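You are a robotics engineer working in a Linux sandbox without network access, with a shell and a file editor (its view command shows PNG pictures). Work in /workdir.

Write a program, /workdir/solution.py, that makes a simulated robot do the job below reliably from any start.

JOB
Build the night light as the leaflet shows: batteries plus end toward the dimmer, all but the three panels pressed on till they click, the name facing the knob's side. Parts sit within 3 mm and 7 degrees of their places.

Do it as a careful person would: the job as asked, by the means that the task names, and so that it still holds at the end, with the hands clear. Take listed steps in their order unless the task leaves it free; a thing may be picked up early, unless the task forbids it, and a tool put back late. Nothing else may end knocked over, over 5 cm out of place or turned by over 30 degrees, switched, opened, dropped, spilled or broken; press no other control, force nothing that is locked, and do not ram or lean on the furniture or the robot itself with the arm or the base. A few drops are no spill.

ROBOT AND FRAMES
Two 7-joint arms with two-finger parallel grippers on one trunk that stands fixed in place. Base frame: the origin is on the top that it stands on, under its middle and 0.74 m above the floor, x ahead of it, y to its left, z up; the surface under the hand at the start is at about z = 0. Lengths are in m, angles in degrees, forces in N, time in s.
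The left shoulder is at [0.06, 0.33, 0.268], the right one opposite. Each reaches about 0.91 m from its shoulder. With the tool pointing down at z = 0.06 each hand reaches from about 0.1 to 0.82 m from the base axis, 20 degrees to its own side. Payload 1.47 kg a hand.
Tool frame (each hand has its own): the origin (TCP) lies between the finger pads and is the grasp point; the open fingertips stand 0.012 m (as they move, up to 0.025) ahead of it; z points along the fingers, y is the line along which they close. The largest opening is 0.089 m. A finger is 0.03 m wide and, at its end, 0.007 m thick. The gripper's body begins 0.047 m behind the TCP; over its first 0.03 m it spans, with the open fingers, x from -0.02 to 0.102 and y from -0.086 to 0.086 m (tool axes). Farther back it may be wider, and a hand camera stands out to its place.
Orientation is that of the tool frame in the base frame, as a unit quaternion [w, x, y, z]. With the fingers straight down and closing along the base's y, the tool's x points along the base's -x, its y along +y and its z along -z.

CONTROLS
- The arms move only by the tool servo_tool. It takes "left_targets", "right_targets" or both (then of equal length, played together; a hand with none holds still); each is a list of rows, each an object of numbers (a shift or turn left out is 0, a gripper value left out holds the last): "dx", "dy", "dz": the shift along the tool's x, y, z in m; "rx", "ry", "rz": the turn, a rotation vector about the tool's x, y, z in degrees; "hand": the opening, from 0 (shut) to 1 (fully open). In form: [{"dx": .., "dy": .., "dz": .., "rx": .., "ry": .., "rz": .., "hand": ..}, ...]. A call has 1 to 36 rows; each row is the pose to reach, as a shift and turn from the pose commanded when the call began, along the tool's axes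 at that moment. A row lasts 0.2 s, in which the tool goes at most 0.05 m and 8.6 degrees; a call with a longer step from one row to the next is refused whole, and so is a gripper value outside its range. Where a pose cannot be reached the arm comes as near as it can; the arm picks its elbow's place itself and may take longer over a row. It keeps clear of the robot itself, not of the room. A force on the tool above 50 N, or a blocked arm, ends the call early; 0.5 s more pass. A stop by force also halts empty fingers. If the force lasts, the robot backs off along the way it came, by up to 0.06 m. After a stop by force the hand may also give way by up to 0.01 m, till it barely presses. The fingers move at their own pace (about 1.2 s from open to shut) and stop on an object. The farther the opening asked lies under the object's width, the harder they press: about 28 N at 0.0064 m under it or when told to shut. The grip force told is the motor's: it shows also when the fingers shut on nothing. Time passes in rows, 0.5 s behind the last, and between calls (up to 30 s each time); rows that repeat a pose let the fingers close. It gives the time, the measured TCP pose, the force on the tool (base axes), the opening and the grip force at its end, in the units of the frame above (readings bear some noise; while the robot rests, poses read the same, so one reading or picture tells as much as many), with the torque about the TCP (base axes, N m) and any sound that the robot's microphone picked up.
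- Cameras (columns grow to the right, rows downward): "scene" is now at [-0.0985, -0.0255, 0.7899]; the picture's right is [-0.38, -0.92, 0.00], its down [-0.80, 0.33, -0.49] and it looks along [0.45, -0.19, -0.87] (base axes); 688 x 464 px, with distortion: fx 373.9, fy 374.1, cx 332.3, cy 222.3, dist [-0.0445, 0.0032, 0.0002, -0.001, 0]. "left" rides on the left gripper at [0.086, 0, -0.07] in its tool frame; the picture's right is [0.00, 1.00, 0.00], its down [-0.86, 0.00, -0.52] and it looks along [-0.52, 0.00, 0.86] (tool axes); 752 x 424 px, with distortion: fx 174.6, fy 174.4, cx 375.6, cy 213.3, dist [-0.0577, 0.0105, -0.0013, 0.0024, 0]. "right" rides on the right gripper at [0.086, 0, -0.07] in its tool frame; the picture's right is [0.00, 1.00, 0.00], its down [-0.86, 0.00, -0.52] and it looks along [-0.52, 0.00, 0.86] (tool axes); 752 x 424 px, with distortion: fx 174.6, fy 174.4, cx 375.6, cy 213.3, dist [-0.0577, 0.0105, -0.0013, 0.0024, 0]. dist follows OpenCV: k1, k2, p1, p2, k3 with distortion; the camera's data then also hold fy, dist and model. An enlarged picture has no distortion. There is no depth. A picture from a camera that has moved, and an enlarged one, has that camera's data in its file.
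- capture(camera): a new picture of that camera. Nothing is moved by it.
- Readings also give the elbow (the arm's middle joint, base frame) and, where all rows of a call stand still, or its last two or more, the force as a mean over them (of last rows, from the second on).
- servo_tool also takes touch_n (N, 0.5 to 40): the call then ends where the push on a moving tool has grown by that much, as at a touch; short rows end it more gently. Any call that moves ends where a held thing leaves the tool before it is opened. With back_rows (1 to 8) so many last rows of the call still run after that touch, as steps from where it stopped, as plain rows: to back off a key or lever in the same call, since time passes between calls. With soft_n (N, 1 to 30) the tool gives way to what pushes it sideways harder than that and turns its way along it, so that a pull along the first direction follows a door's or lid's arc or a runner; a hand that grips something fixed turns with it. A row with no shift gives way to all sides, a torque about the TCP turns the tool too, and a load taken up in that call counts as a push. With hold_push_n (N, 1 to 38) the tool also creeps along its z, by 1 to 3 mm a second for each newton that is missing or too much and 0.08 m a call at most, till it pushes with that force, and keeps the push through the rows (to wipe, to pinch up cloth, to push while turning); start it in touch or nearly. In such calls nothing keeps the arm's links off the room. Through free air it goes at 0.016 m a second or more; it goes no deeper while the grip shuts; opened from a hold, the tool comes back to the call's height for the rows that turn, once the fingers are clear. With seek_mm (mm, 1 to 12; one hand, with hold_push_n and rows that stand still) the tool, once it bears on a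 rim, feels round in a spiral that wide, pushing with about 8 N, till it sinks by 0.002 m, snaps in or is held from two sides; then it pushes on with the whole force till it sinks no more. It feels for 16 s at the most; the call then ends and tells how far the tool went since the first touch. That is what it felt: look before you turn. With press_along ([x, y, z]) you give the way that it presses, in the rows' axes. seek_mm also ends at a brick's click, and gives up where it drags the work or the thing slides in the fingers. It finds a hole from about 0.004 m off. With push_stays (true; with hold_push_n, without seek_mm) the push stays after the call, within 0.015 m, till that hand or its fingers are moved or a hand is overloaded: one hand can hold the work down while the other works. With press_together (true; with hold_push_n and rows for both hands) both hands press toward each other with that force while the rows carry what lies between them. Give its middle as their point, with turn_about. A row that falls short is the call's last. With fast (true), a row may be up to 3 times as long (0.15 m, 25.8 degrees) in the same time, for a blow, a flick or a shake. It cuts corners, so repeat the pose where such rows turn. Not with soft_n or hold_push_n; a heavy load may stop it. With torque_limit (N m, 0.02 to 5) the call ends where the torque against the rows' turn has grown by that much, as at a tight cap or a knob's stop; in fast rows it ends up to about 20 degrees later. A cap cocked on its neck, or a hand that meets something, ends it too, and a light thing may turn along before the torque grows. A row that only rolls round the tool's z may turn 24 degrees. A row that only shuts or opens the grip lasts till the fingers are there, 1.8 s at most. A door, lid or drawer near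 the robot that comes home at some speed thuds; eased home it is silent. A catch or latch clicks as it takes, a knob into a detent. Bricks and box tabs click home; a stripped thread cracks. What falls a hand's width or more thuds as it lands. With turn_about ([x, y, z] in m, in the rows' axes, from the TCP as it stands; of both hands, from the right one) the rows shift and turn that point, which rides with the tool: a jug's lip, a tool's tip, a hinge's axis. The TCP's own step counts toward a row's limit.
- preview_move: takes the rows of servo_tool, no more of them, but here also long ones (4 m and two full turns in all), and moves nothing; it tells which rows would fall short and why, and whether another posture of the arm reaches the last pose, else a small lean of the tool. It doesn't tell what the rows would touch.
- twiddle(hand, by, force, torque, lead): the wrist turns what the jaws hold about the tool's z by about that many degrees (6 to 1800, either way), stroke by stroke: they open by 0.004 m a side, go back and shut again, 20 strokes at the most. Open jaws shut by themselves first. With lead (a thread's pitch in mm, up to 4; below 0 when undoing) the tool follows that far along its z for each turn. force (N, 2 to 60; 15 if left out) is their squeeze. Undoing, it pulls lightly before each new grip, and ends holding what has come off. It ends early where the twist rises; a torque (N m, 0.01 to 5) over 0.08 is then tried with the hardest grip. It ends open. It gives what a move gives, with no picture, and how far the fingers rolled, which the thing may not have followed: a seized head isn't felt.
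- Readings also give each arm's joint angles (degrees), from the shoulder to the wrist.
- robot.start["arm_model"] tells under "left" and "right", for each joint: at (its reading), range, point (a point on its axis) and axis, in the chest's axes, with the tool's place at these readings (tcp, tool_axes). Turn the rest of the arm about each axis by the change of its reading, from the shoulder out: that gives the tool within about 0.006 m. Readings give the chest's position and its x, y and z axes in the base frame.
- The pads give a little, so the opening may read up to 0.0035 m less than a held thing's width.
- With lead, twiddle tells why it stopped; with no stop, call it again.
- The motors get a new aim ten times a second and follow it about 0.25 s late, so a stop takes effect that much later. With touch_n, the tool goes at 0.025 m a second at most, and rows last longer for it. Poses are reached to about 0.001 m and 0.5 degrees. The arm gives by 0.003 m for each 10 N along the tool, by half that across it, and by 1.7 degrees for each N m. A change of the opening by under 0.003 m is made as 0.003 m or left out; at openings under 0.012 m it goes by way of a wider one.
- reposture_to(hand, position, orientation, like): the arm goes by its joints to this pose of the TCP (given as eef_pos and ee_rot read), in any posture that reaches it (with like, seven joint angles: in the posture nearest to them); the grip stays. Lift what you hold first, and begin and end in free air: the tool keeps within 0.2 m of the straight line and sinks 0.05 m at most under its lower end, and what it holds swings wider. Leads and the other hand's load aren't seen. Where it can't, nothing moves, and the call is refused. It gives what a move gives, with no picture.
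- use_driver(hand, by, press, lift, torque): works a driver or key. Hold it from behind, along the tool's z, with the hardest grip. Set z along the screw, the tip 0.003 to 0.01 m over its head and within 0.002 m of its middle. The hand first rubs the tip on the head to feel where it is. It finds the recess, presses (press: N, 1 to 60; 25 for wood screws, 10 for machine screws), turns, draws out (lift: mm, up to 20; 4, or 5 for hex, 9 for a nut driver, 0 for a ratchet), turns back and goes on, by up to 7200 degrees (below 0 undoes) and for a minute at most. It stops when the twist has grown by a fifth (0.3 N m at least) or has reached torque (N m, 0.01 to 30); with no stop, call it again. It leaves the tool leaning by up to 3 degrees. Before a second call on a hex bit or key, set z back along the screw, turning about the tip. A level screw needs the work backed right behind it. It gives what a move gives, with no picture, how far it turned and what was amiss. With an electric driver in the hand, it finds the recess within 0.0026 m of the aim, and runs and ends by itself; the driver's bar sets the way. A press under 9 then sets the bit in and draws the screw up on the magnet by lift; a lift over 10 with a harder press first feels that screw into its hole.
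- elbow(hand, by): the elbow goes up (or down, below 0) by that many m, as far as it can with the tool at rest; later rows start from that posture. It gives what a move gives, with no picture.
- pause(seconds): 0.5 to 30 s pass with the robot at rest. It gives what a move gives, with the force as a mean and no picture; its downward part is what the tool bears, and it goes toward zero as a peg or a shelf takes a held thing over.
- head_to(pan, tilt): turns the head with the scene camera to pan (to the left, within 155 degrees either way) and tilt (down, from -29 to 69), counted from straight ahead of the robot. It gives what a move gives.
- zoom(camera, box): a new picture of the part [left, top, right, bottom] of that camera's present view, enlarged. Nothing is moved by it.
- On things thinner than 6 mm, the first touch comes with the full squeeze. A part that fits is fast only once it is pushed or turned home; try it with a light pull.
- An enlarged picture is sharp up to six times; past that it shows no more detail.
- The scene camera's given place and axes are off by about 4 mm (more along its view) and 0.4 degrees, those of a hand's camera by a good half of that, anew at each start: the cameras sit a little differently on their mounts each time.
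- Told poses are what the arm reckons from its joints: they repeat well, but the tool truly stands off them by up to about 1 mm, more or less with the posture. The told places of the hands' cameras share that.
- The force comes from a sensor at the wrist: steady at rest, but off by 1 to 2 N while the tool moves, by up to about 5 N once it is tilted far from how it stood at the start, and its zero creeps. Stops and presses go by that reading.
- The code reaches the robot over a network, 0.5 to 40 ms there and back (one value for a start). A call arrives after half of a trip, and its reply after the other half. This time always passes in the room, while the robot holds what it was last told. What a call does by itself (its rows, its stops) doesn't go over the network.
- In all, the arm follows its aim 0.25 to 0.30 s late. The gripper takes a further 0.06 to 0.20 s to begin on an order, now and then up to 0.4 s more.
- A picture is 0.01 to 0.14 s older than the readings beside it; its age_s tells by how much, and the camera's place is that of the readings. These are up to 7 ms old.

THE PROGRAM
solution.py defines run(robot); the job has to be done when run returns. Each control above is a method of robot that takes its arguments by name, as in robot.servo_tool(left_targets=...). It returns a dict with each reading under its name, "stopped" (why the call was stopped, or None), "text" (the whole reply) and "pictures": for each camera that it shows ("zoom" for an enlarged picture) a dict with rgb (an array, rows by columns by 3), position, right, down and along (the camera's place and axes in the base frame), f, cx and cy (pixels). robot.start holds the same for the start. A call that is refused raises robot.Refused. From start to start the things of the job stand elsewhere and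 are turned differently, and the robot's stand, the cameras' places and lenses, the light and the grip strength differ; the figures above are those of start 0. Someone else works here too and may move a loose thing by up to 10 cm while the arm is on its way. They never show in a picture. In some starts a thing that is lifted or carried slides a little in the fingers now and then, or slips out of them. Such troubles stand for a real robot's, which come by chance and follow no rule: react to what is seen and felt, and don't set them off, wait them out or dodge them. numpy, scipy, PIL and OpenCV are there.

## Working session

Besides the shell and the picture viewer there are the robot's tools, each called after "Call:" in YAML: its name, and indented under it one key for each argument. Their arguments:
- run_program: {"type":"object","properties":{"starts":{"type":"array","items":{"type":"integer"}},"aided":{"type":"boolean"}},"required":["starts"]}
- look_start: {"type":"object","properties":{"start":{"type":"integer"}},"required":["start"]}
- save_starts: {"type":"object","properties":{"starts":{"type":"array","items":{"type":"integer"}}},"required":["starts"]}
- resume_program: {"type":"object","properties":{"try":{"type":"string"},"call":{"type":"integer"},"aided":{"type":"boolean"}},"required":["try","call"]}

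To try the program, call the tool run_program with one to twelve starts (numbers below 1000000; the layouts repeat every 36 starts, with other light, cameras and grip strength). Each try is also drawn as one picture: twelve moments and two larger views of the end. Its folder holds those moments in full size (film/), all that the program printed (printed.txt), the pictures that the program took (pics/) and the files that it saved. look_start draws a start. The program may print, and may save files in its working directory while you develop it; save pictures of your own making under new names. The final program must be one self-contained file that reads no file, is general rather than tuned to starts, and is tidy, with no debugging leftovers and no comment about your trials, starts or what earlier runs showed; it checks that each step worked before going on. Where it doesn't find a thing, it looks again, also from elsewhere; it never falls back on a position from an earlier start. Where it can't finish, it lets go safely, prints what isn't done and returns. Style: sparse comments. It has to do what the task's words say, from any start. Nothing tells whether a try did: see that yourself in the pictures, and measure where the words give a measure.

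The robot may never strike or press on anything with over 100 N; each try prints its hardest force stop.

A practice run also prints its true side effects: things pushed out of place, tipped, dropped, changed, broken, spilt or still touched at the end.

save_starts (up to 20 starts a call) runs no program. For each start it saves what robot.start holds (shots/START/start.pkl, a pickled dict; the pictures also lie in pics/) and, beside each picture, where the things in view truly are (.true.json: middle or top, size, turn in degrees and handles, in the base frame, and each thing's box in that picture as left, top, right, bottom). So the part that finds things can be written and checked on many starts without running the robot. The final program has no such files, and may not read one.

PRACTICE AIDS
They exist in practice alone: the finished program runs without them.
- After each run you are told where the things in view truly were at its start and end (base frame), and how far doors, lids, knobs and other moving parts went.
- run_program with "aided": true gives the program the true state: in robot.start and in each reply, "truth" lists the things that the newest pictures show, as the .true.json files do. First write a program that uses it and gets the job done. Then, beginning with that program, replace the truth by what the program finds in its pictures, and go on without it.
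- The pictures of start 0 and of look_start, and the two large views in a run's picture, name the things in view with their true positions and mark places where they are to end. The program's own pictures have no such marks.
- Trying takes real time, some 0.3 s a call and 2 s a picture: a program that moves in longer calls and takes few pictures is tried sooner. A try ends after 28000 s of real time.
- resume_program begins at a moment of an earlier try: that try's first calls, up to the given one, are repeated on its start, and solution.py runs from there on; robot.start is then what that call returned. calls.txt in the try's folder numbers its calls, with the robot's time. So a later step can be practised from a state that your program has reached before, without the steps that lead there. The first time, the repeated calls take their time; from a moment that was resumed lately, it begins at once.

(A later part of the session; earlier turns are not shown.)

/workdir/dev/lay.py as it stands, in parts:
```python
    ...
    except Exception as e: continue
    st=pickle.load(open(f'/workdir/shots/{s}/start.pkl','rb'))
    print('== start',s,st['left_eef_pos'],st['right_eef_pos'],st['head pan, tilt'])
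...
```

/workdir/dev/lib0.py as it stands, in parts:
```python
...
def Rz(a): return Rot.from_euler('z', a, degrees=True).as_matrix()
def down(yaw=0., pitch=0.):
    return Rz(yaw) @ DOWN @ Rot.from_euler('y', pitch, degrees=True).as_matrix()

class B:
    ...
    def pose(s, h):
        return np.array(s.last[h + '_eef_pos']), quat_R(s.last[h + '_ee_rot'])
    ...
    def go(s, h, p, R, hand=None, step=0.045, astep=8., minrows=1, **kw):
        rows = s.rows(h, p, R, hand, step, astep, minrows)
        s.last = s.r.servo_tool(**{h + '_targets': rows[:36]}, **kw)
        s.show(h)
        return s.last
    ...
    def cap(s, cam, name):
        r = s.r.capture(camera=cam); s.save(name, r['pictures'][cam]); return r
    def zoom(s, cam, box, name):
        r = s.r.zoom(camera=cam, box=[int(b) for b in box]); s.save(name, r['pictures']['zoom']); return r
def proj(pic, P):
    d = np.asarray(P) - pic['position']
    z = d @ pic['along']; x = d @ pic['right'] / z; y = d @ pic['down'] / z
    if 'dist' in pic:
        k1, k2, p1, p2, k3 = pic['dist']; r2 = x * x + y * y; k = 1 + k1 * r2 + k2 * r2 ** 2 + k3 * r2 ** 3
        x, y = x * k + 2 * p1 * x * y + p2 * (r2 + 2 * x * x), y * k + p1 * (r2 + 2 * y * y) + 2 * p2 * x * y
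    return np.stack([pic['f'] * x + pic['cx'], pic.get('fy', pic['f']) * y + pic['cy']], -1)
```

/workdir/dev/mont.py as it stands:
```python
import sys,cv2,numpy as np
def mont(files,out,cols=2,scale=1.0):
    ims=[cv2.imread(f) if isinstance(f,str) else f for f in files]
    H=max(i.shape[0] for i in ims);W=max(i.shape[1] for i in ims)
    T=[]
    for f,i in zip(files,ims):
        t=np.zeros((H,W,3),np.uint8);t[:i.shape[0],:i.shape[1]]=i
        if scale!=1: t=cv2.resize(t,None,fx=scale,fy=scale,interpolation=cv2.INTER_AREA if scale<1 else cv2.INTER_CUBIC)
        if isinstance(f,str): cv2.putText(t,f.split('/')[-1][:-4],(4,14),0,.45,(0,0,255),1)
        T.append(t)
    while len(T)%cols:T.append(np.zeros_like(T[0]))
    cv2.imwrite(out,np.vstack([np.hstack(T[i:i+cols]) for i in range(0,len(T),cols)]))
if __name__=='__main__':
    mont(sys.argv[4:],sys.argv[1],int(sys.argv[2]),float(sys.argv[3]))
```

View /workdir/pics/m.png

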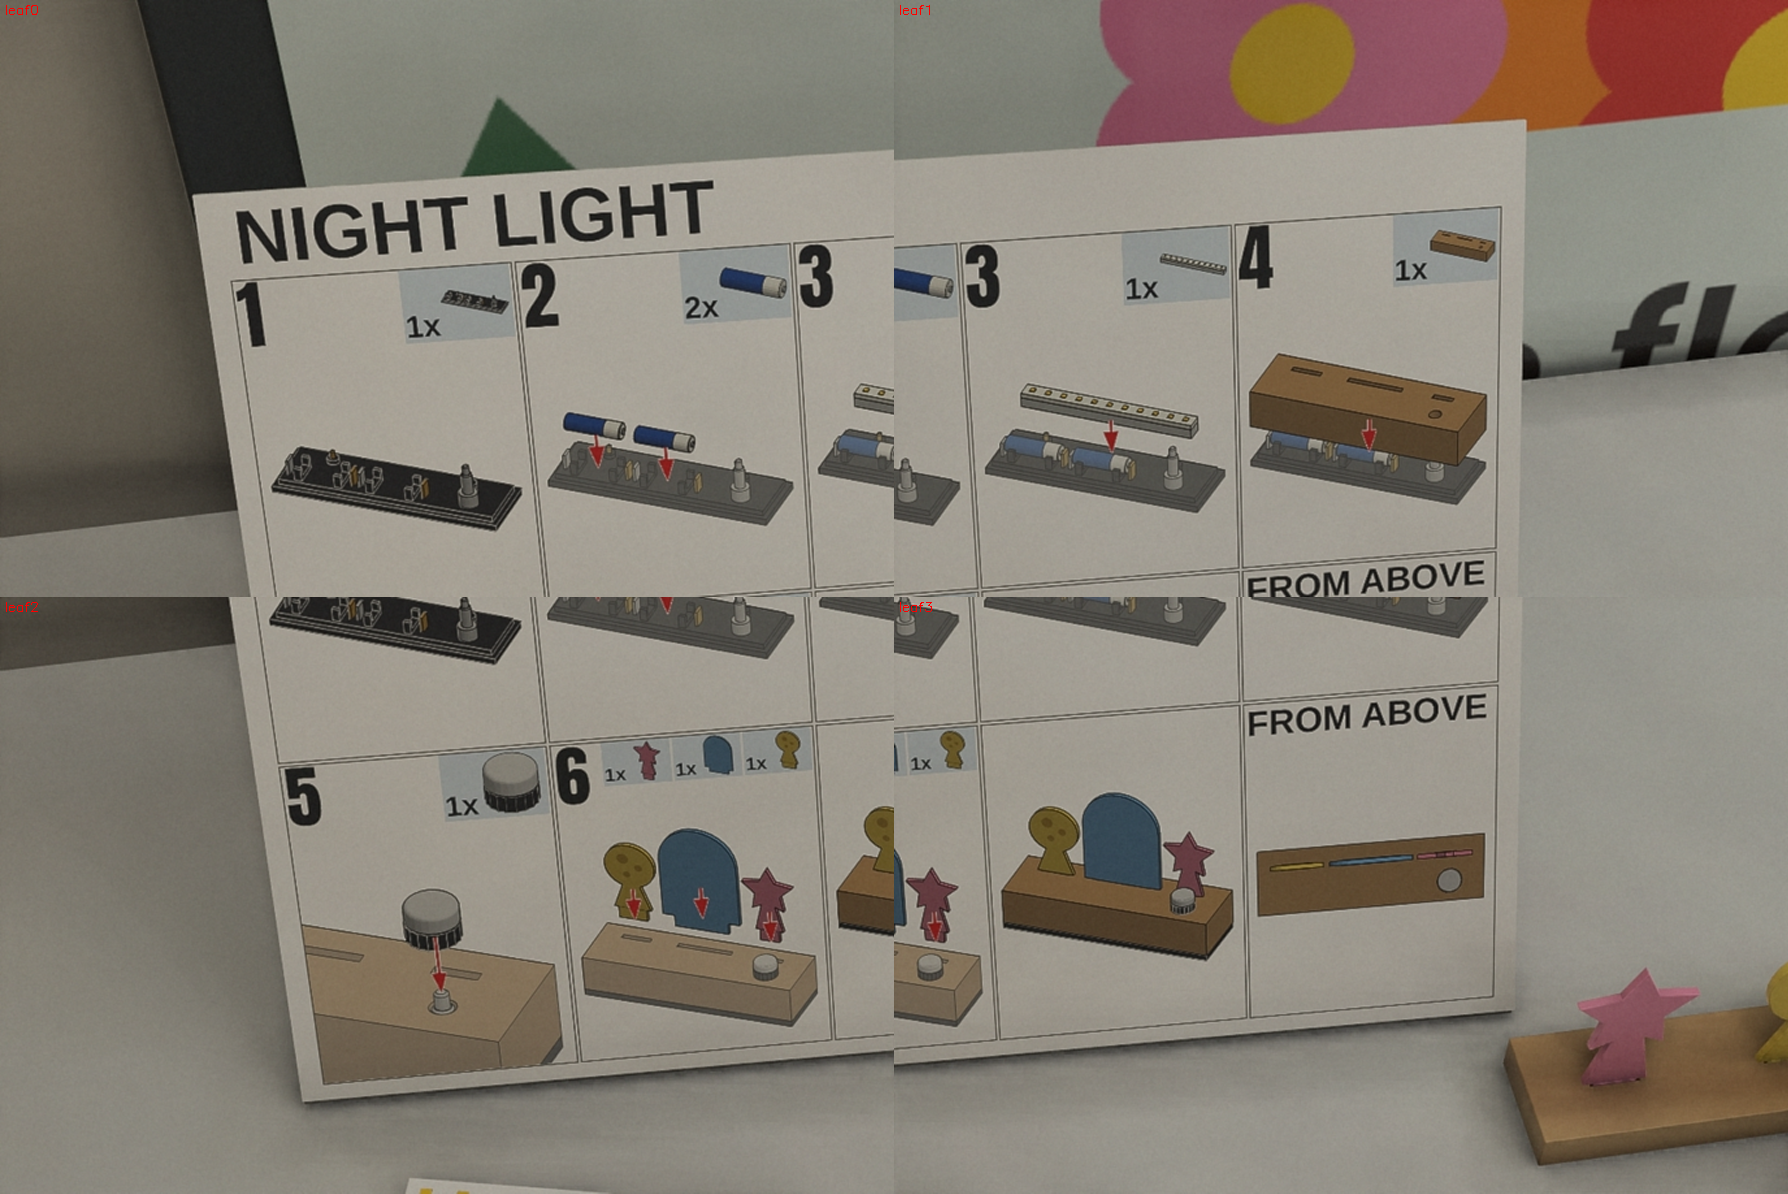

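View /workdir/pics/m2.png

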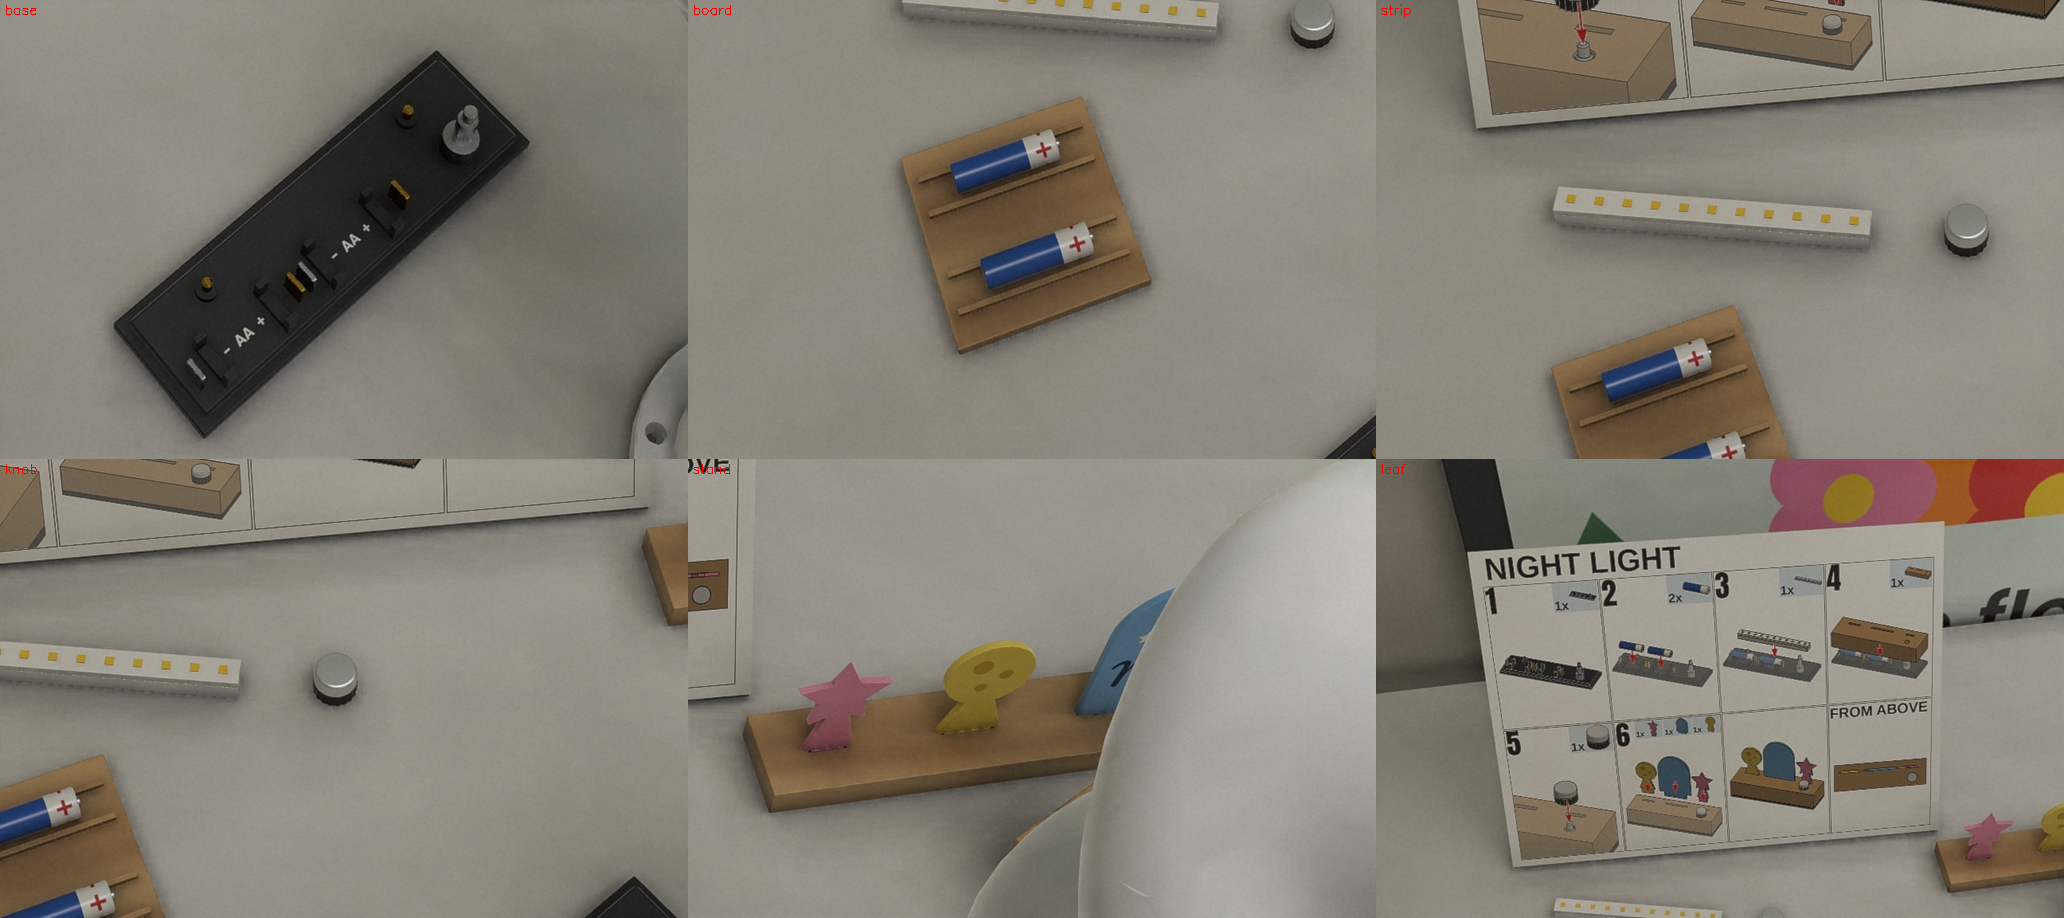

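```bash
cd /workdir; python3 - <<'E'
import sys; sys.path.insert(0,'dev')
from mont import mont
import pickle,cv2
ims=[]
for s in range(36):
    st=pickle.load(open(f'shots/{s}/start.pkl','rb')); im=st['pictures']['scene']['rgb'][:,:,::-1].copy(); cv2.putText(im,str(s),(5,30),0,1,(0,0,255),2); ims.append(im)
    if s<8: print(s,[(c,p['rgb'].shape,p['f'],p['cx'],p['cy'],p['dist'][:2]) for c,p in st['pictures'].items() if c!='right'], st['pictures']['scene']['position'])
mont(ims,'pics/m.png',6,0.5)
E
```

```text
0 [('scene', (464, 688, 3), 373.9, 332.3, 222.3, array([-0.0445,  0.0032])), ('left', (424, 752, 3), 174.6, 375.6, 213.3, array([-0.0577,  0.0105]))] [-0.0985 -0.0255  0.7899]
1 [('scene', (464, 688, 3), 334.1, 332.3, 222.3, array([-0.0445,  0.0032])), ('left', (424, 752, 3), 174.6, 375.6, 213.3, array([-0.0577,  0.0105]))] [-0.1129 -0.0447  0.7881]
2 [('scene', (464, 688, 3), 337.9, 332.3, 222.3, array([-0.0445,  0.0032])), ('left', (424, 752, 3), 174.6, 375.6, 213.3, array([-0.0577,  0.0105]))] [-0.1044 -0.0237  0.7842]
3 [('scene', (464, 688, 3), 379.7, 332.3, 222.3, array([-0.0445,  0.0032])), ('left', (424, 752, 3), 174.6, 375.6, 213.3, array([-0.0577,  0.0105]))] [-0.0957 -0.0075  0.7881]
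4 [('scene', (464, 688, 3), 322.7, 332.3, 222.3, array([-0.0445,  0.0032])), ('left', (424, 752, 3), 174.6, 375.6, 213.3, array([-0.0577,  0.0105]))] [-0.0953 -0.0258  0.793 ]
5 [('scene', (464, 688, 3), 397.2, 332.3, 222.3, array([-0.0445,  0.0032])), ('left', (424, 752, 3), 174.6, 375.6, 213.3, array([-0.0577,  0.0105]))] [-0.0982 -0.0011  0.7853]
6 [('scene', (464, 688, 3), 324.9, 332.3, 222.3, array([-0.0445,  0.0032])), ('left', (424, 752, 3), 174.6, 375.6, 213.3, array([-0.0577,  0.0105]))] [-0.1004 -0.036   0.793 ]
7 [('scene', (464, 688, 3), 312.1, 332.3, 222.3, array([-0.0445,  0.0032])), ('left', (424, 752, 3), 174.6, 375.6, 213.3, array([-0.0577,  0.0105]))] [-0.1003 -0.0193  0.7862]
```

View /workdir/pics/m.png

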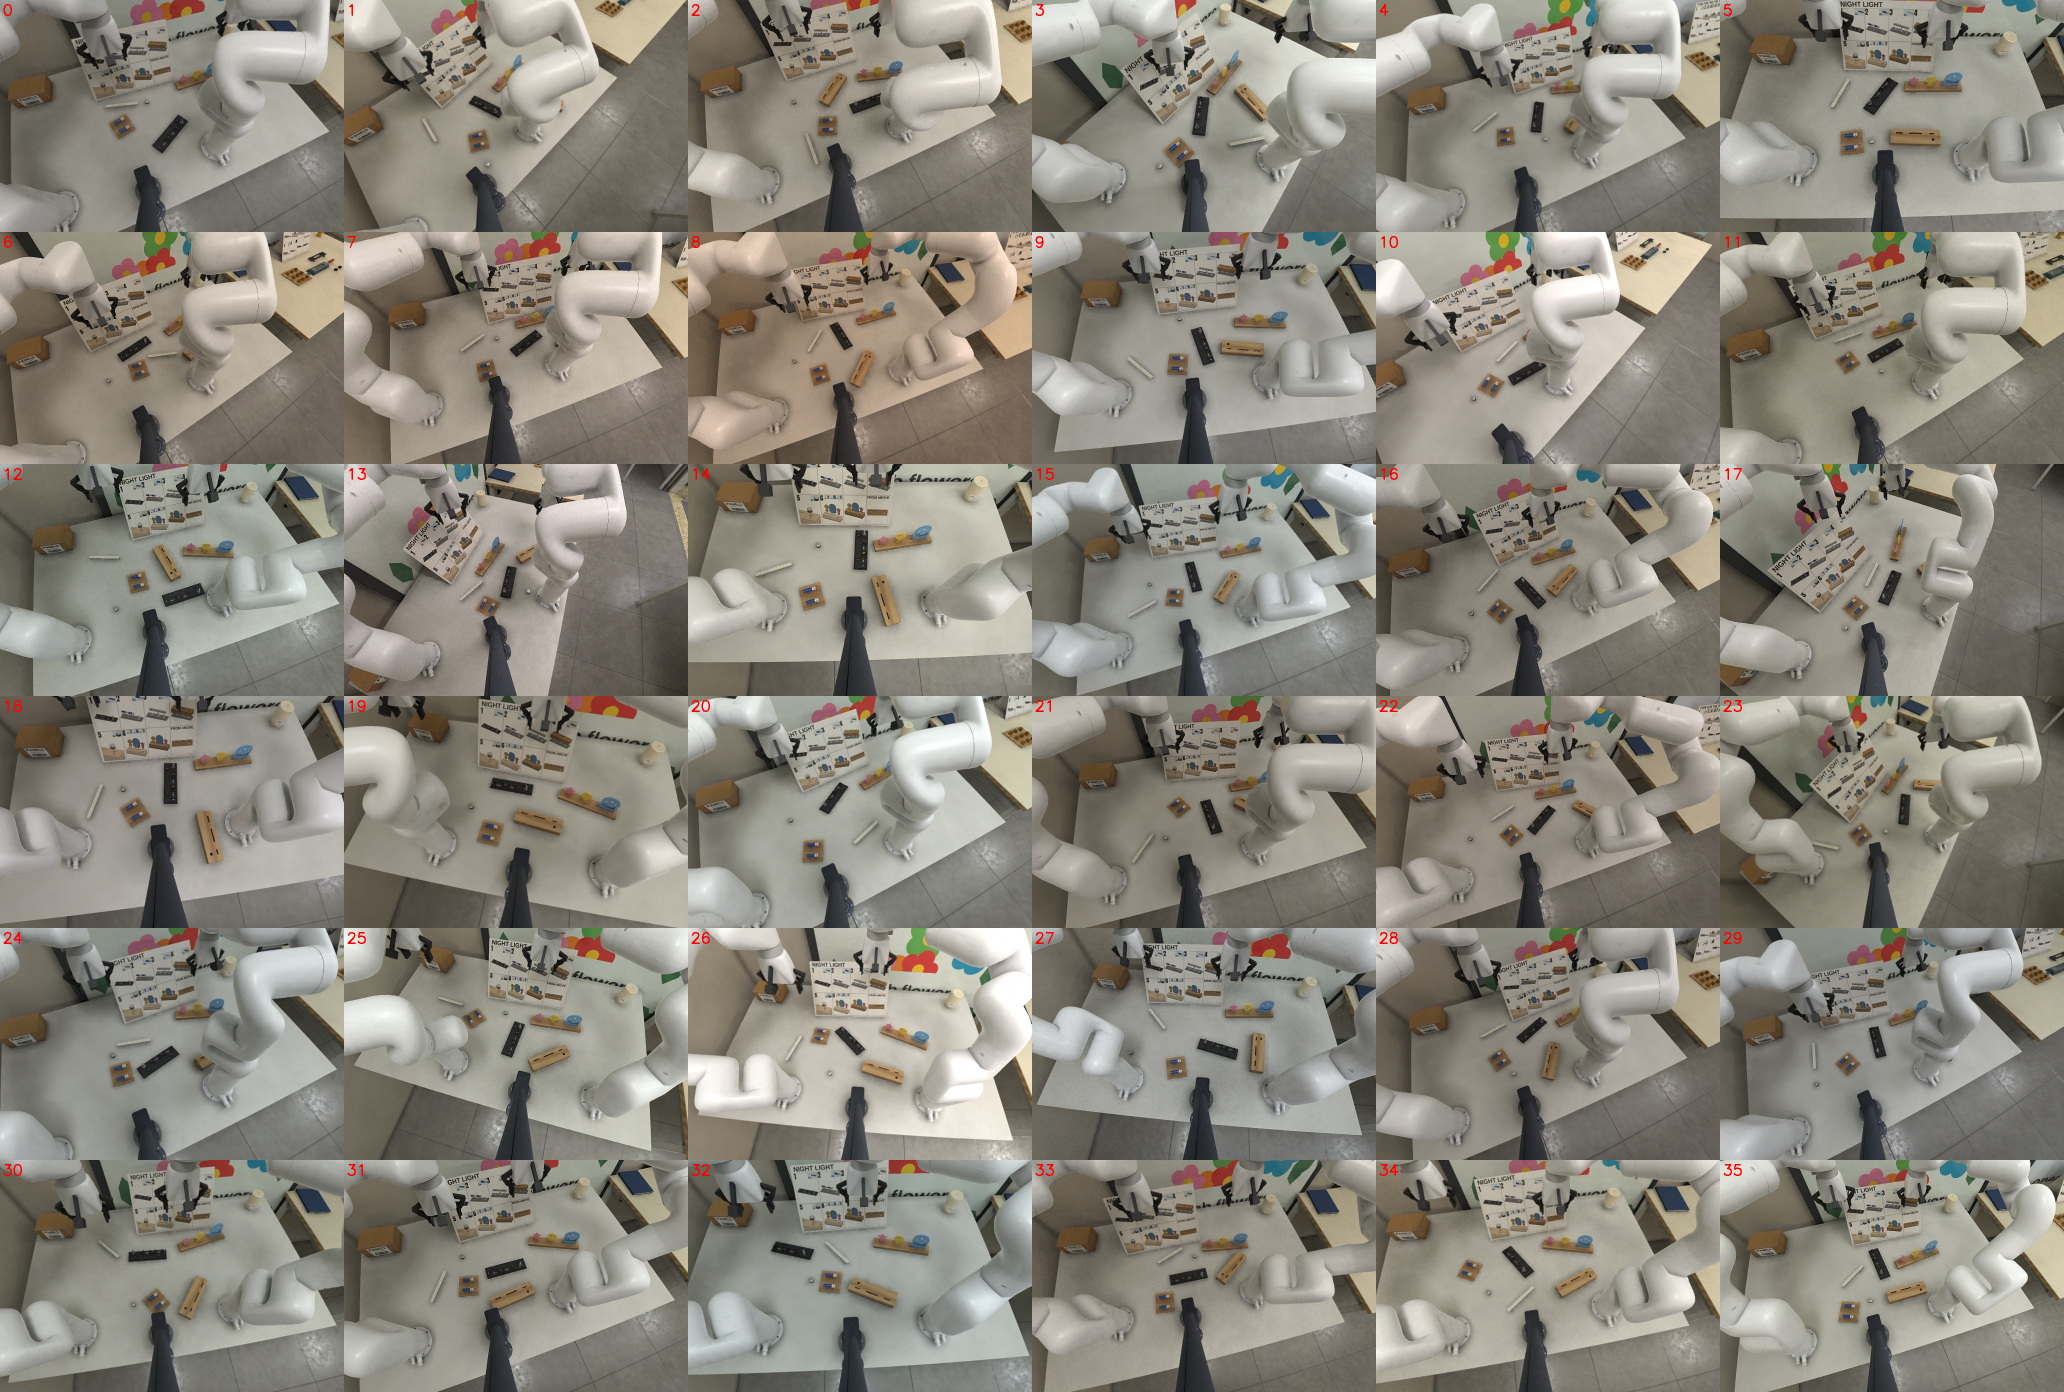

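```bash
cd /workdir; cat >> dev/lib0.py <<'E'
CAM = np.array([0.086, 0, -0.07])
def look_pose(P, yaw, dist, elev=90., pitch=0.):
    R = down(yaw, pitch)
    d = Rz(yaw) @ np.array([np.cos(np.radians(elev)), 0, -np.sin(np.radians(elev))])
    return np.asarray(P) - d * dist - R @ CAM, R
def corners(c, size, yaw):
    return np.array([np.array(c) + Rz(yaw) @ (np.array(size) * [i, j, k] / 2) for i in (-1, 1) for j in (-1, 1) for k in (-1, 1)])
def handcam(b, h):
    p, R = b.pose(h)
    return dict(position=p + R @ CAM, right=R @ [0, 1, 0], down=R @ [-0.856, 0, -0.517], along=R @ [-0.517, 0, 0.856], f=174.6, cx=375.6, cy=213.3, dist=[-0.0577, 0.0105, -0.0013, 0.0024, 0])
def zoom_on(b, h, pts, name, m=4):
    u = proj(handcam(b, h), pts)
    box = np.r_[np.maximum(u.min(0) - m, 0), np.minimum(u.max(0) + m, [752, 424])]
    try:
        r = b.zoom(h, box, name)
    except b.r.Refused as e:
        print(name, e); return
    p = r['pictures']['zoom']
    p['tcp'] = b.pose(h); p['hand'] = h
    pickle.dump(p, open(name + '.pkl', 'wb'))
    print(name, box.round(), r['text'], p['rgb'].shape, p['f'], p['cx'], p['cy'])
def goto(b, h, p, R, **kw):
    for _ in range(3):
        b.go(h, p, R, **kw)
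        if np.linalg.norm(b.pose(h)[0] - p) < 0.003 or b.last['stopped']: break
    if 'short' in b.last['text']: print(b.last['text'])
E
cat dev/lib0.py > solution.py; cat >> solution.py <<'E'

def run(robot):
    b = B(robot)
    T = {t['name']: t for t in robot.start['truth']}
    print(robot.start['truth'])
    goto(b, 'right', [0.25, -0.55, 0.3], down(0))
    t = T['night light base']; c = np.array(t['centre']); c[2] = 0.01
    goto(b, 'left', [0.3, 0.1, 0.28], down(0))
    for k, (yaw, elev, dist, pitch) in enumerate([(-13, 90, .2, 0), (-13, 50, .17, 0), (-58, 55, .19, 0), (-103, 90, .2, 0), (-103, 50, .2, 0), (-150, 55, .19, 0), (-193, 90, .2, 0), (-193, 50, .17, 0), (-193, 25, .2, -25), (-193, 90, .25, 0), (-100, 90, .25, 0), (-13, 90, .25, 0)]):
        p, R = look_pose(c, yaw, dist, elev, pitch)
        p[2] = max(p[2], 0.085)
        goto(b, 'left', p, R)
        zoom_on(b, 'left', corners(t['centre'], t['size'], t['yaw']), f'base{k}')
        if k in (0, 1, 6, 7, 8):
            for j in (-1, 0, 1):
                zoom_on(b, 'left', corners(t['centre'] + Rz(t['yaw']) @ [j * .062, 0, -0.005], [.075, .058, .04], t['yaw']), f'base{k}_{j+1}', 0)
        if k == 0: b.cap('left', 'full0')
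E
```

```text
(no output)
```

Call:
run_program:
  starts: [27]
  aided: true

```text
start 27: the program ran to its end; ended at 34 s after 58 calls; force stops 0; side effects: none; picture: runs/005_start27/film.png
truly, at the start (base frame, m): night light base middle [0.247, -0.062, 0.026], turned 77.0 degrees; yellow moon panel middle [0.471, -0.206, 0.046], turned -84.0 degrees; blue name panel middle [0.48, -0.3, 0.06], turned -84.0 degrees; pink star panel middle [0.464, -0.131, 0.046], turned -84.0 degrees; battery middle [0.114, 0.121, 0.013], turned -76.0 degrees; battery middle [0.162, 0.133, 0.013], turned -76.0 degrees; white light strip middle [0.392, 0.267, 0.007], turned 42.0 degrees; wooden cover middle [0.24, -0.252, 0.018], turned -6.0 degrees; dimmer knob middle [0.188, 0.361, 0.009], turned 169.0 degrees; leaflet middle [0.605, 0.138, 0.133], turned -87.0 degrees; panel stand middle [0.473, -0.225, 0.009], turned -84.0 degrees; stock carton middle [0.65, 0.59, 0.04], turned -97.0 degrees
truly, at the end (base frame, m): night light base middle [0.247, -0.062, 0.026], turned 77.0 degrees; yellow moon panel middle [0.471, -0.206, 0.046], turned -84.0 degrees; blue name panel middle [0.48, -0.3, 0.06], turned -84.0 degrees; pink star panel middle [0.464, -0.131, 0.046], turned -84.0 degrees; battery middle [0.114, 0.121, 0.013], turned -76.0 degrees; battery middle [0.162, 0.133, 0.013], turned -76.0 degrees; white light strip middle [0.392, 0.267, 0.007], turned 42.0 degrees; wooden cover middle [0.24, -0.252, 0.018], turned -6.0 degrees; dimmer knob middle [0.188, 0.361, 0.009], turned 169.0 degrees; panel stand middle [0.473, -0.225, 0.009], turned -84.0 degrees; battery board middle [0.137, 0.127, 0.005], turned -76.0 degrees; leaflet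 middle [0.605, 0.138, 0.133], turned -87.0 degrees
_opening: 0.0888
left_grip_force: 0.0
left_joint angles: [-67.9, -1.5, 133.9, 139.4, -0.4, 39.3, -176.3]
left_elbow: [0.079, 0.2752, 0.5599]
left hand out of reach, approached as far as the arm can: row 1 (row 1: joint 7 at its end (1 is at the shoulder); short by 0.007 m and 8.0 degrees)
right_eef_pos: [0.2509, -0.5495, 0.3009]
right_ee_rot: [-0.001, 0.001, 1.0, 0.0]
right_ft_force: [-0.1, -0.1, -0.1]
right_moment: [0.0, -0.02, 0.0]
right_opening: 0.0888
right_grip_force: 0.1
right_joint angles: [44.4, -80.3, -43.3, 131.3, -48.4, 115.5, -170.3]
right_elbow: [-0.1168, -0.5531, 0.355]
left joints allow a turn about the tool's z of: [0.0, -350.0]
chest position: [-0.0, -0.0001, 0.268]
chest axes: [[1.0, 0.0, 0.0], [0.0, 1.0, 0.0], [0.0, 0.0, 1.0]]
head pan, tilt: [5.0, 63.3]
base9 [297. 124. 500. 311.] 2.16 times; it has an f, cx and cy of its own (421, 752, 3) 377.2 324.2 202.0
t=29.8 left pos [0.2328, -0.0519, 0.1066] F [-0.1, 0.0, -0.6] M [0.01, -0.02, -0.01] op 0.0888 0.0 stopped None []
t=30.5 left pos [0.2328, -0.0519, 0.1066] F [-0.3, -0.1, -0.5] M [0.01, -0.05, 0.0] op 0.0888 0.1 stopped None []
t=31.8 left pos [0.2308, -0.0645, 0.1183] F [0.4, -0.3, 0.0] M [0.04, 0.06, 0.0] op 0.0888 0.2 stopped None []
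time: 31.8
left_eef_pos: [0.2308, -0.0645, 0.1183]
left_ee_rot: [0.028, 0.559, 0.828, 0.032]
left_ft_force: [0.4, -0.3, 0.0]
left_moment: [0.04, 0.06, 0.0]
left_opening: 0.0888
left_grip_force: 0.2
left_joint angles: [-92.5, -1.5, 160.9, 135.1, -6.5, 43.0, -174.9]
left_elbow: [0.0799, 0.2729, 0.5601]
left hand out of reach, approached as far as the arm can: row 1 (row 1: joint 7 at its end (1 is at the shoulder); short by 0.008 m and 4.0 degrees)
right_eef_pos: [0.2508, -0.5496, 0.3009]
right_ee_rot: [-0.001, 0.001, 1.0, 0.0]
right_ft_force: [-0.1, 0.0, -0.1]
right_moment: [-0.01, -0.01, 0.0]
right_opening: 0.0888
right_grip_force: 0.1
right_joint angles: [44.4, -80.4, -43.3, 131.3, -48.4, 115.5, -170.3]
right_elbow: [-0.1168, -0.5531, 0.355]
left joints allow a turn about the tool's z of: [0.0, -350.0]
chest position: [-0.0, -0.0001, 0.268]
chest axes: [[1.0, 0.0, 0.0], [0.0, 1.0, 0.0], [0.0, 0.0, 1.0]]
head pan, tilt: [5.0, 63.3]
base10 [309.  93. 492. 290.] 2.05 times; it has an f, cx and cy of its own (421, 752, 3) 358.2 322.7 259.6
t=33.8 left pos [0.3307, -0.0815, 0.1898] F [0.0, -0.1, -0.5] M [0.0, 0.0, 0.0] op 0.0888 0.2 stopped None []
base11 [272.  73. 480. 145.] 3.44 times; it has an f, cx and cy of its own (421, 752, 3) 600.2 381.1 584.6
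```

```bash
cd /workdir/runs/005_start27; head -c 700 printed.txt; echo; grep -E "^base|^t=" printed.txt | cut -c1-150 | head -30; python3 ../../dev/mont.py ../../pics/m.png 3 0.9 full0.png base0.png base1.png base0_0.png base0_1.png base0_2.png base1_0.png base1_1.png base1_2.png base2.png base3.png base4.png
```

```text
[{'name': 'night light base', 'centre': [0.247, -0.062, 0.026], 'size': [0.196, 0.058, 0.052], 'yaw': 77.0, 'tilt': 0, 'foot_top_z': [0.0, 0.052]}, {'name': 'yellow moon panel', 'centre': [0.471, -0.206, 0.046], 'size': [0.046, 0.004, 0.082], 'yaw': -84.0, 'tilt': 0, 'foot_top_z': [0.005, 0.087]}, {'name': 'blue name panel', 'centre': [0.48, -0.3, 0.06], 'size': [0.072, 0.004, 0.11], 'yaw': -84.0, 'tilt': 0, 'foot_top_z': [0.005, 0.115]}, {'name': 'pink star panel', 'centre': [0.464, -0.131, 0.046], 'size': [0.048, 0.004, 0.081], 'yaw': -84.0, 'tilt': 0, 'foot_top_z': [0.005, 0.086]}, {'name': 'battery', 'centre': [0.114, 0.121, 0.013], 'size': [0.049, 0.014, 0.015], 'yaw': -76.0, 'tilt': 9,
t=3.7 right pos [0.251, -0.5493, 0.3009] F [-0.3, -0.1, -0.1] M [0.0, -0.05, 0.0] op 0.0888 0.1 stopped None []
t=6.4 left pos [0.301, 0.1004, 0.2807] F [0.3, 0.2, -0.4] M [-0.02, 0.03, 0.0] op 0.0888 0.0 stopped None []
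t=8.4 left pos [0.33, -0.081, 0.1395] F [-0.1, 0.5, -0.2] M [-0.08, -0.01, 0.0] op 0.0888 0.2 stopped None []
base0 [239.  64. 513. 155.] 2.57 times; it has an f, cx and cy of its own (421, 752, 3) 448.0 379.7 490.3
base0_0 [250.  70. 353. 149.] 4.80 times; it has an f, cx and cy of its own (421, 752, 3) 838.0 756.0 736.9
base0_1 [327.  69. 423. 147.] 5.04 times; it has an f, cx and cy of its own (421, 752, 3) 879.9 383.9 757.4
base0_2 [397.  69. 502. 147.] 4.93 times; it has an f, cx and cy of its own (421, 752, 3) 861.2 0.3 750.2
t=10.0 left pos [0.2243, -0.0576, 0.0848] F [-0.3, 0.0, -0.3] M [0.02, -0.03, 0.0] op 0.0888 0.1 stopped None []
base1 [245. 198. 510. 286.] 2.73 times; it has an f, cx and cy of its own (421, 752, 3) 476.9 374.4 128.9
base1_0 [256. 202. 355. 274.] 5.62 times; it has an f, cx and cy of its own (421, 752, 3) 981.4 786.8 70.9
base1_1 [330. 202. 424. 274.] 5.77 times; it has an f, cx and cy of its own (421, 752, 3) 1007.1 374.3 71.1
base1_2 [397. 202. 499. 274.] 5.66 times; it has an f, cx and cy of its own (421, 752, 3) 987.4 -43.9 70.8
t=12.7 left pos [0.2342, -0.0428, 0.0953] F [-0.1, 0.2, 0.1] M [-0.03, -0.02, -0.01] op 0.0888 0.0 stopped None []
base2 [287. 131. 501. 312.] 2.22 times; it has an f, cx and cy of its own (421, 752, 3) 387.5 334.6 191.2
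t=13.4 left pos [0.2344, -0.0458, 0.0973] F [0.1, 0.1, -0.2] M [-0.01, 0.01, -0.01] op 0.0888 0.1 stopped None []
t=14.2 left pos [0.2344, -0.0456, 0.0972] F [0.1, 0.0, -0.2] M [0.0, 0.01, -0.01] op 0.0888 0.1 stopped None []
t=14.9 left pos [0.2344, -0.0456, 0.0972] F [-0.1, 0.0, -0.3] M [0.0, -0.03, -0.01] op 0.0888 0.0 stopped None []
base3 [290. 126. 502. 310.] 2.19 times; it has an f, cx and cy of its own (421, 752, 3) 383.1 330.3 198.3
t=15.7 left pos [0.2344, -0.0456, 0.0972] F [0.2, 0.1, -0.1] M [-0.02, 0.02, 0.0] op 0.0888 0.1 stopped None []
t=16.4 left pos [0.2344, -0.0456, 0.0972] F [-0.1, -0.1, -0.2] M [0.01, -0.01, -0.01] op 0.0888 0.0 stopped None []
t=17.2 left pos [0.2344, -0.0456, 0.0972] F [0.2, -0.2, -0.2] M [0.04, 0.02, 0.0] op 0.0888 0.0 stopped None []
base4 [290. 126. 502. 310.] 2.19 times; it has an f, cx and cy of its own (421, 752, 3) 383.1 330.3 198.3
t=17.9 left pos [0.2344, -0.0456, 0.0972] F [0.1, -0.1, 0.0] M [0.02, 0.01, -0.01] op 0.0888 0.2 stopped None []
t=18.7 left pos [0.2344, -0.0456, 0.0972] F [0.1, -0.2, -0.2] M [0.04, 0.01, -0.01] op 0.0888 0.1 stopped None []
t=19.4 left pos [0.2344, -0.0456, 0.0972] F [0.2, 0.1, -0.2] M [-0.01, 0.01, -0.01] op 0.0888 0.0 stopped None []
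base5 [290. 126. 502. 310.] 2.19 times; it has an f, cx and cy of its own (421, 752, 3) 383.1 330.3 198.3
t=20.3 left pos [0.2312, -0.0453, 0.099] F [-0.1, 0.1, -0.2] M [-0.01, -0.02, 0.0] op 0.0888 0.1 stopped None []
t=21.1 left pos [0.2314, -0.0454, 0.0991] F [0.2, 0.4, -0.1] M [-0.05, 0.03, 0.0] op 0.0888 0.0 stopped None []
t=21.8 left pos [0.2314, -0.0453, 0.0991] F [0.0, 0.1, 0.1] M [-0.01, 0.0, 0.0] op 0.0888 0.0 stopped None []
base6 [297. 124. 500. 311.] 2.16 times; it has an f, cx and cy of its own (421, 752, 3) 377.2 324.2 202.0
```

View /workdir/pics/m.png

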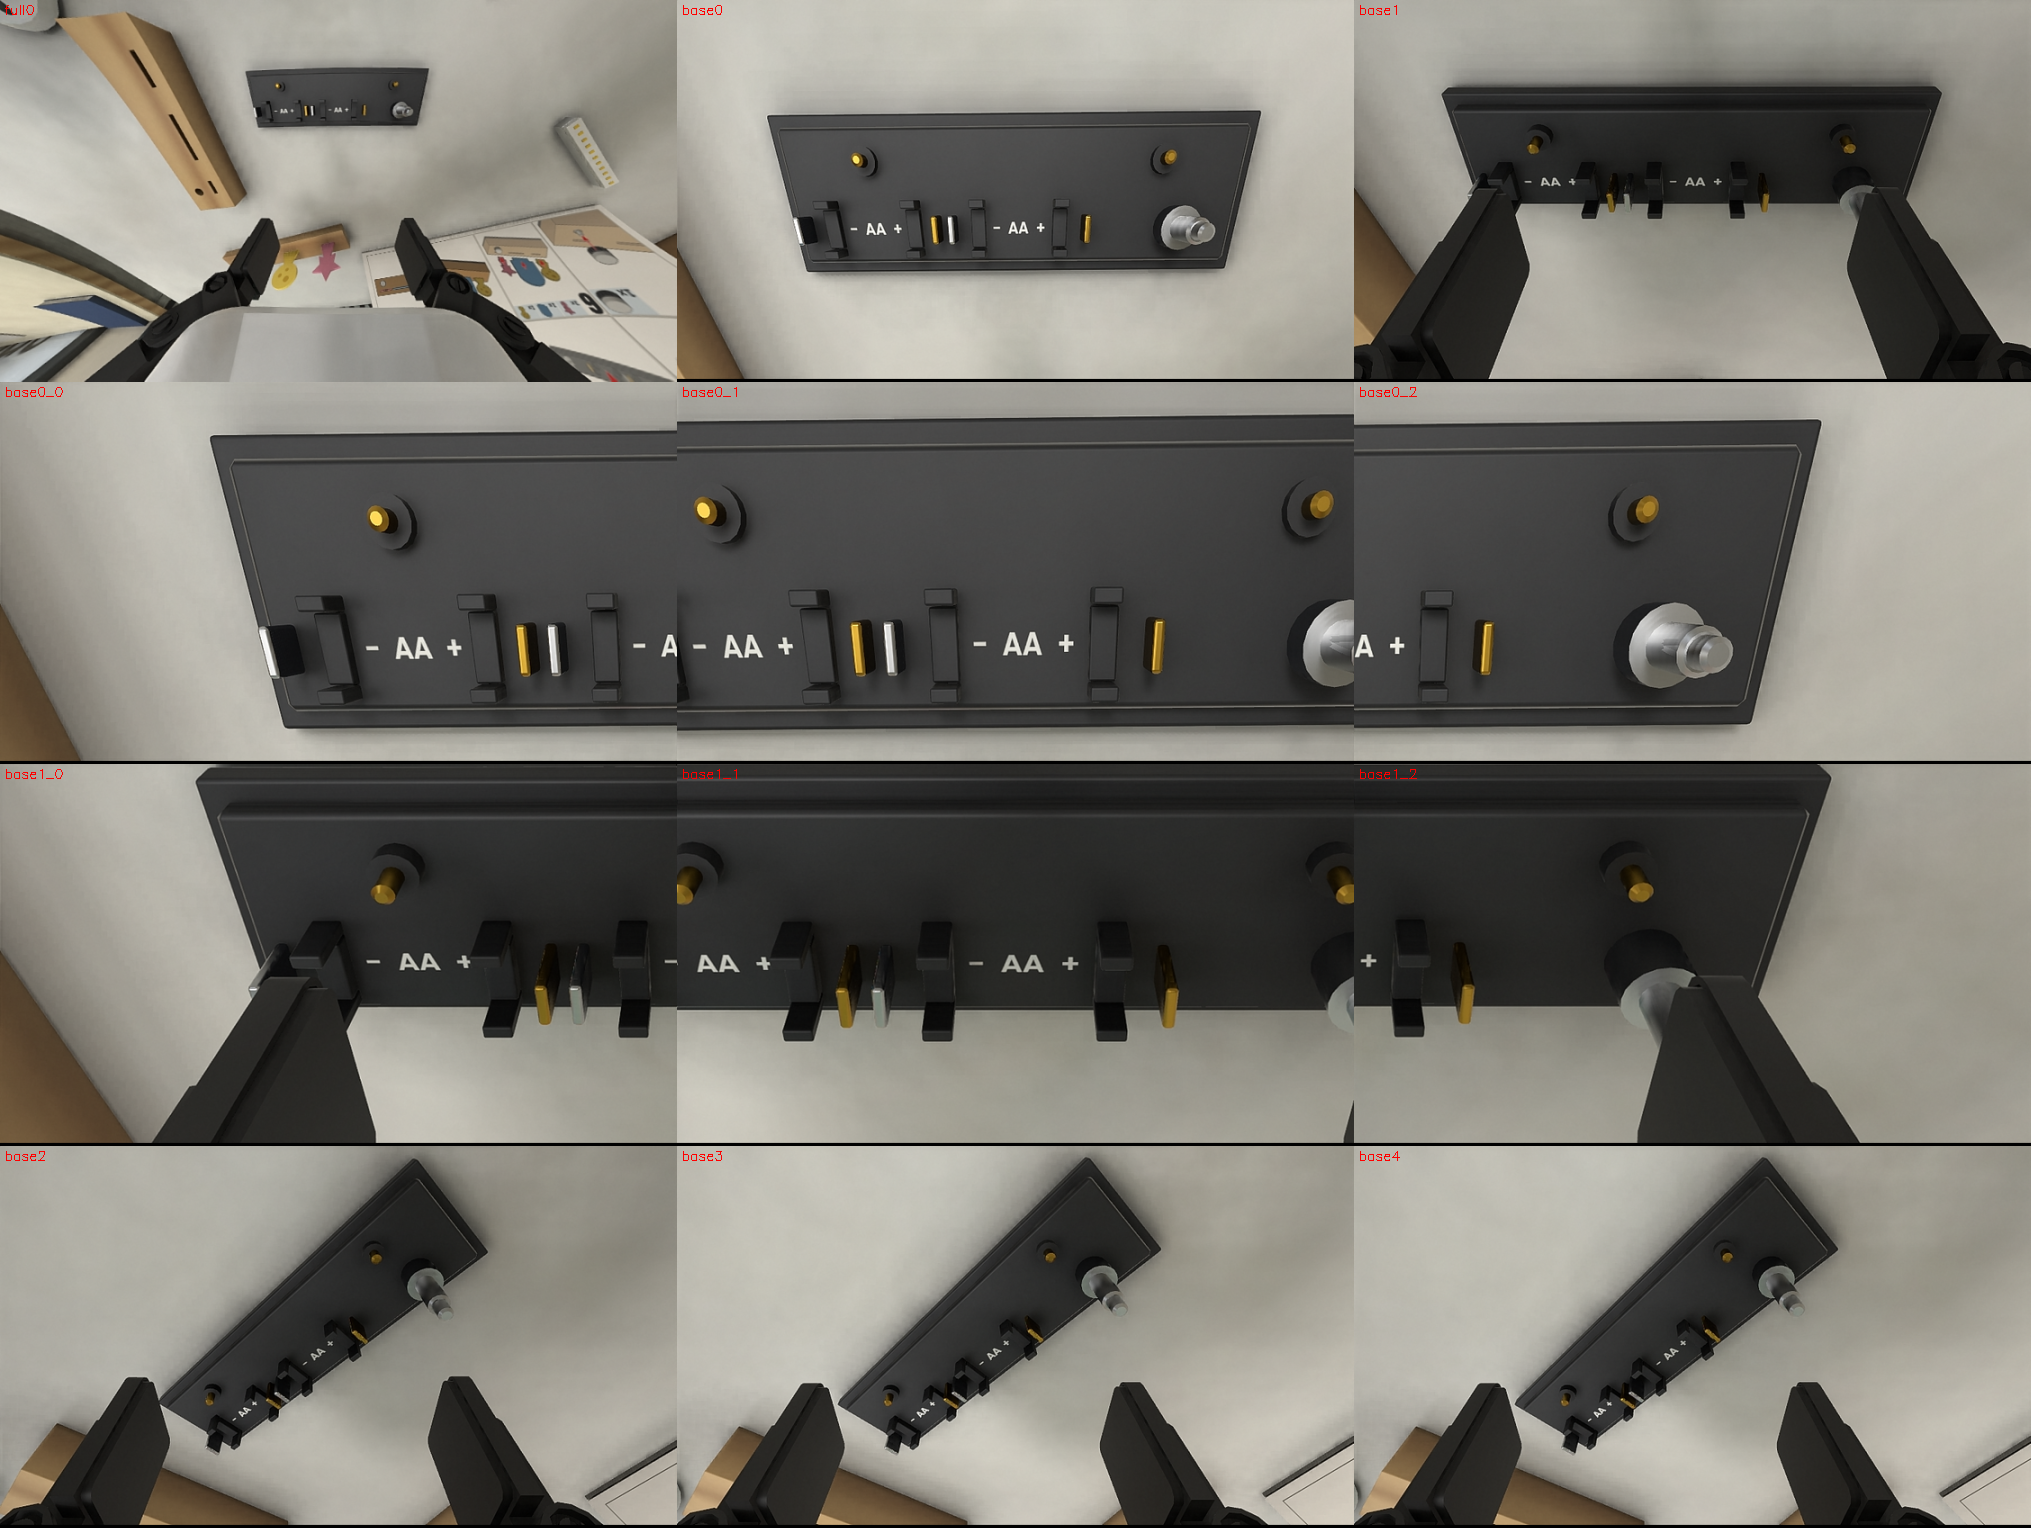

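```bash
cd /workdir; cat dev/lib0.py > solution.py; cat >> solution.py <<'E'

def run(robot):
    b = B(robot)
    T = {t['name']: t for t in robot.start['truth']}
    goto(b, 'right', [0.25, -0.55, 0.3], down(0))
    t = T['night light base']; c = np.array(t['centre']); c[2] = 0.01
    goto(b, 'left', [0.3, 0.1, 0.28], down(0))
    for k, (yaw, elev, dist, pitch) in enumerate([(-13, 90, .17, 0), (30, 60, .19, 0), (77, 90, .2, 0), (77, 55, .2, 0), (120, 55, .19, 0), (167, 90, .17, 0), (167, 55, .17, 0), (167, 20, .2, 35), (167, 90, .25, 0), (257, 90, .2, 0), (257, 55, .2, 0), (167, 90, .25, 0), (77, 90, .25, 0)]):
        p, R = look_pose(c, yaw, dist, elev, pitch)
        p[2] = max(p[2], 0.085)
        goto(b, 'left', p, R)
        if k > 10: continue
        zoom_on(b, 'left', corners(t['centre'], t['size'], t['yaw']), f'base{k}')
        if k in (0, 5, 6, 7):
            for j in (-1, 0, 1):
                zoom_on(b, 'left', corners(t['centre'] + Rz(t['yaw']) @ [j * .062, 0, -0.005], [.075, .058, .04], t['yaw']), f'base{k}_{j+1}', 0)
    bat = dict(centre=[0.137, 0.127, 0.005], size=[.09, .1, .02], yaw=-76)
    for n, t, views in [('bat', bat, [(14, 90, .16, 0), (14, 55, .15, 0), (104, 90, .16, 0), (104, 55, .15, 0)]),
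                        ('strip', T['white light strip'], [(132, 90, .16, 0), (132, 55, .15, 0), (42, 90, .17, 0), (42, 55, .16, 0)]),
                        ('knob', T['dimmer knob'], [(132, 90, .13, 0), (132, 50, .14, 0), (180, 50, .14, 0)])]:
        for k, (yaw, elev, dist, pitch) in enumerate(views):
            p, R = look_pose(t['centre'], yaw, dist, elev, pitch)
            p[2] = max(p[2], 0.06)
            goto(b, 'left', p, R)
            zoom_on(b, 'left', corners(t['centre'], t['size'], t['yaw']), f'{n}{k}')
    goto(b, 'left', [0.3, 0.4, 0.3], down(90))
    for n, t, views in [('cover', T['wooden cover'], [(-6, 90, .22, 0), (-6, 55, .22, 0), (-96, 90, .19, 0), (-96, 55, .19, 0)]),
                        ('stand', dict(centre=[0.473, -0.225, 0.05], size=[.26, .05, .11], yaw=-84), [(-30, 60, .24, 0), (6, 90, .22, 0), (6, 55, .22, 0), (6, 30, .22, 20)])]:
        for k, (yaw, elev, dist, pitch) in enumerate(views):
            p, R = look_pose(t['centre'], yaw, dist, elev, pitch)
            p[2] = max(p[2], 0.09)
            goto(b, 'right', p, R)
            zoom_on(b, 'right', corners(t['centre'], t['size'], t['yaw']), f'{n}{k}')
            if n == 'stand' and k:
                for m in ('pink star panel', 'yellow moon panel', 'blue name panel'):
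                    zoom_on(b, 'right', corners(T[m]['centre'], T[m]['size'], T[m]['yaw']), f'{m[:4]}{k}')
E
```

```text
(no output)
```

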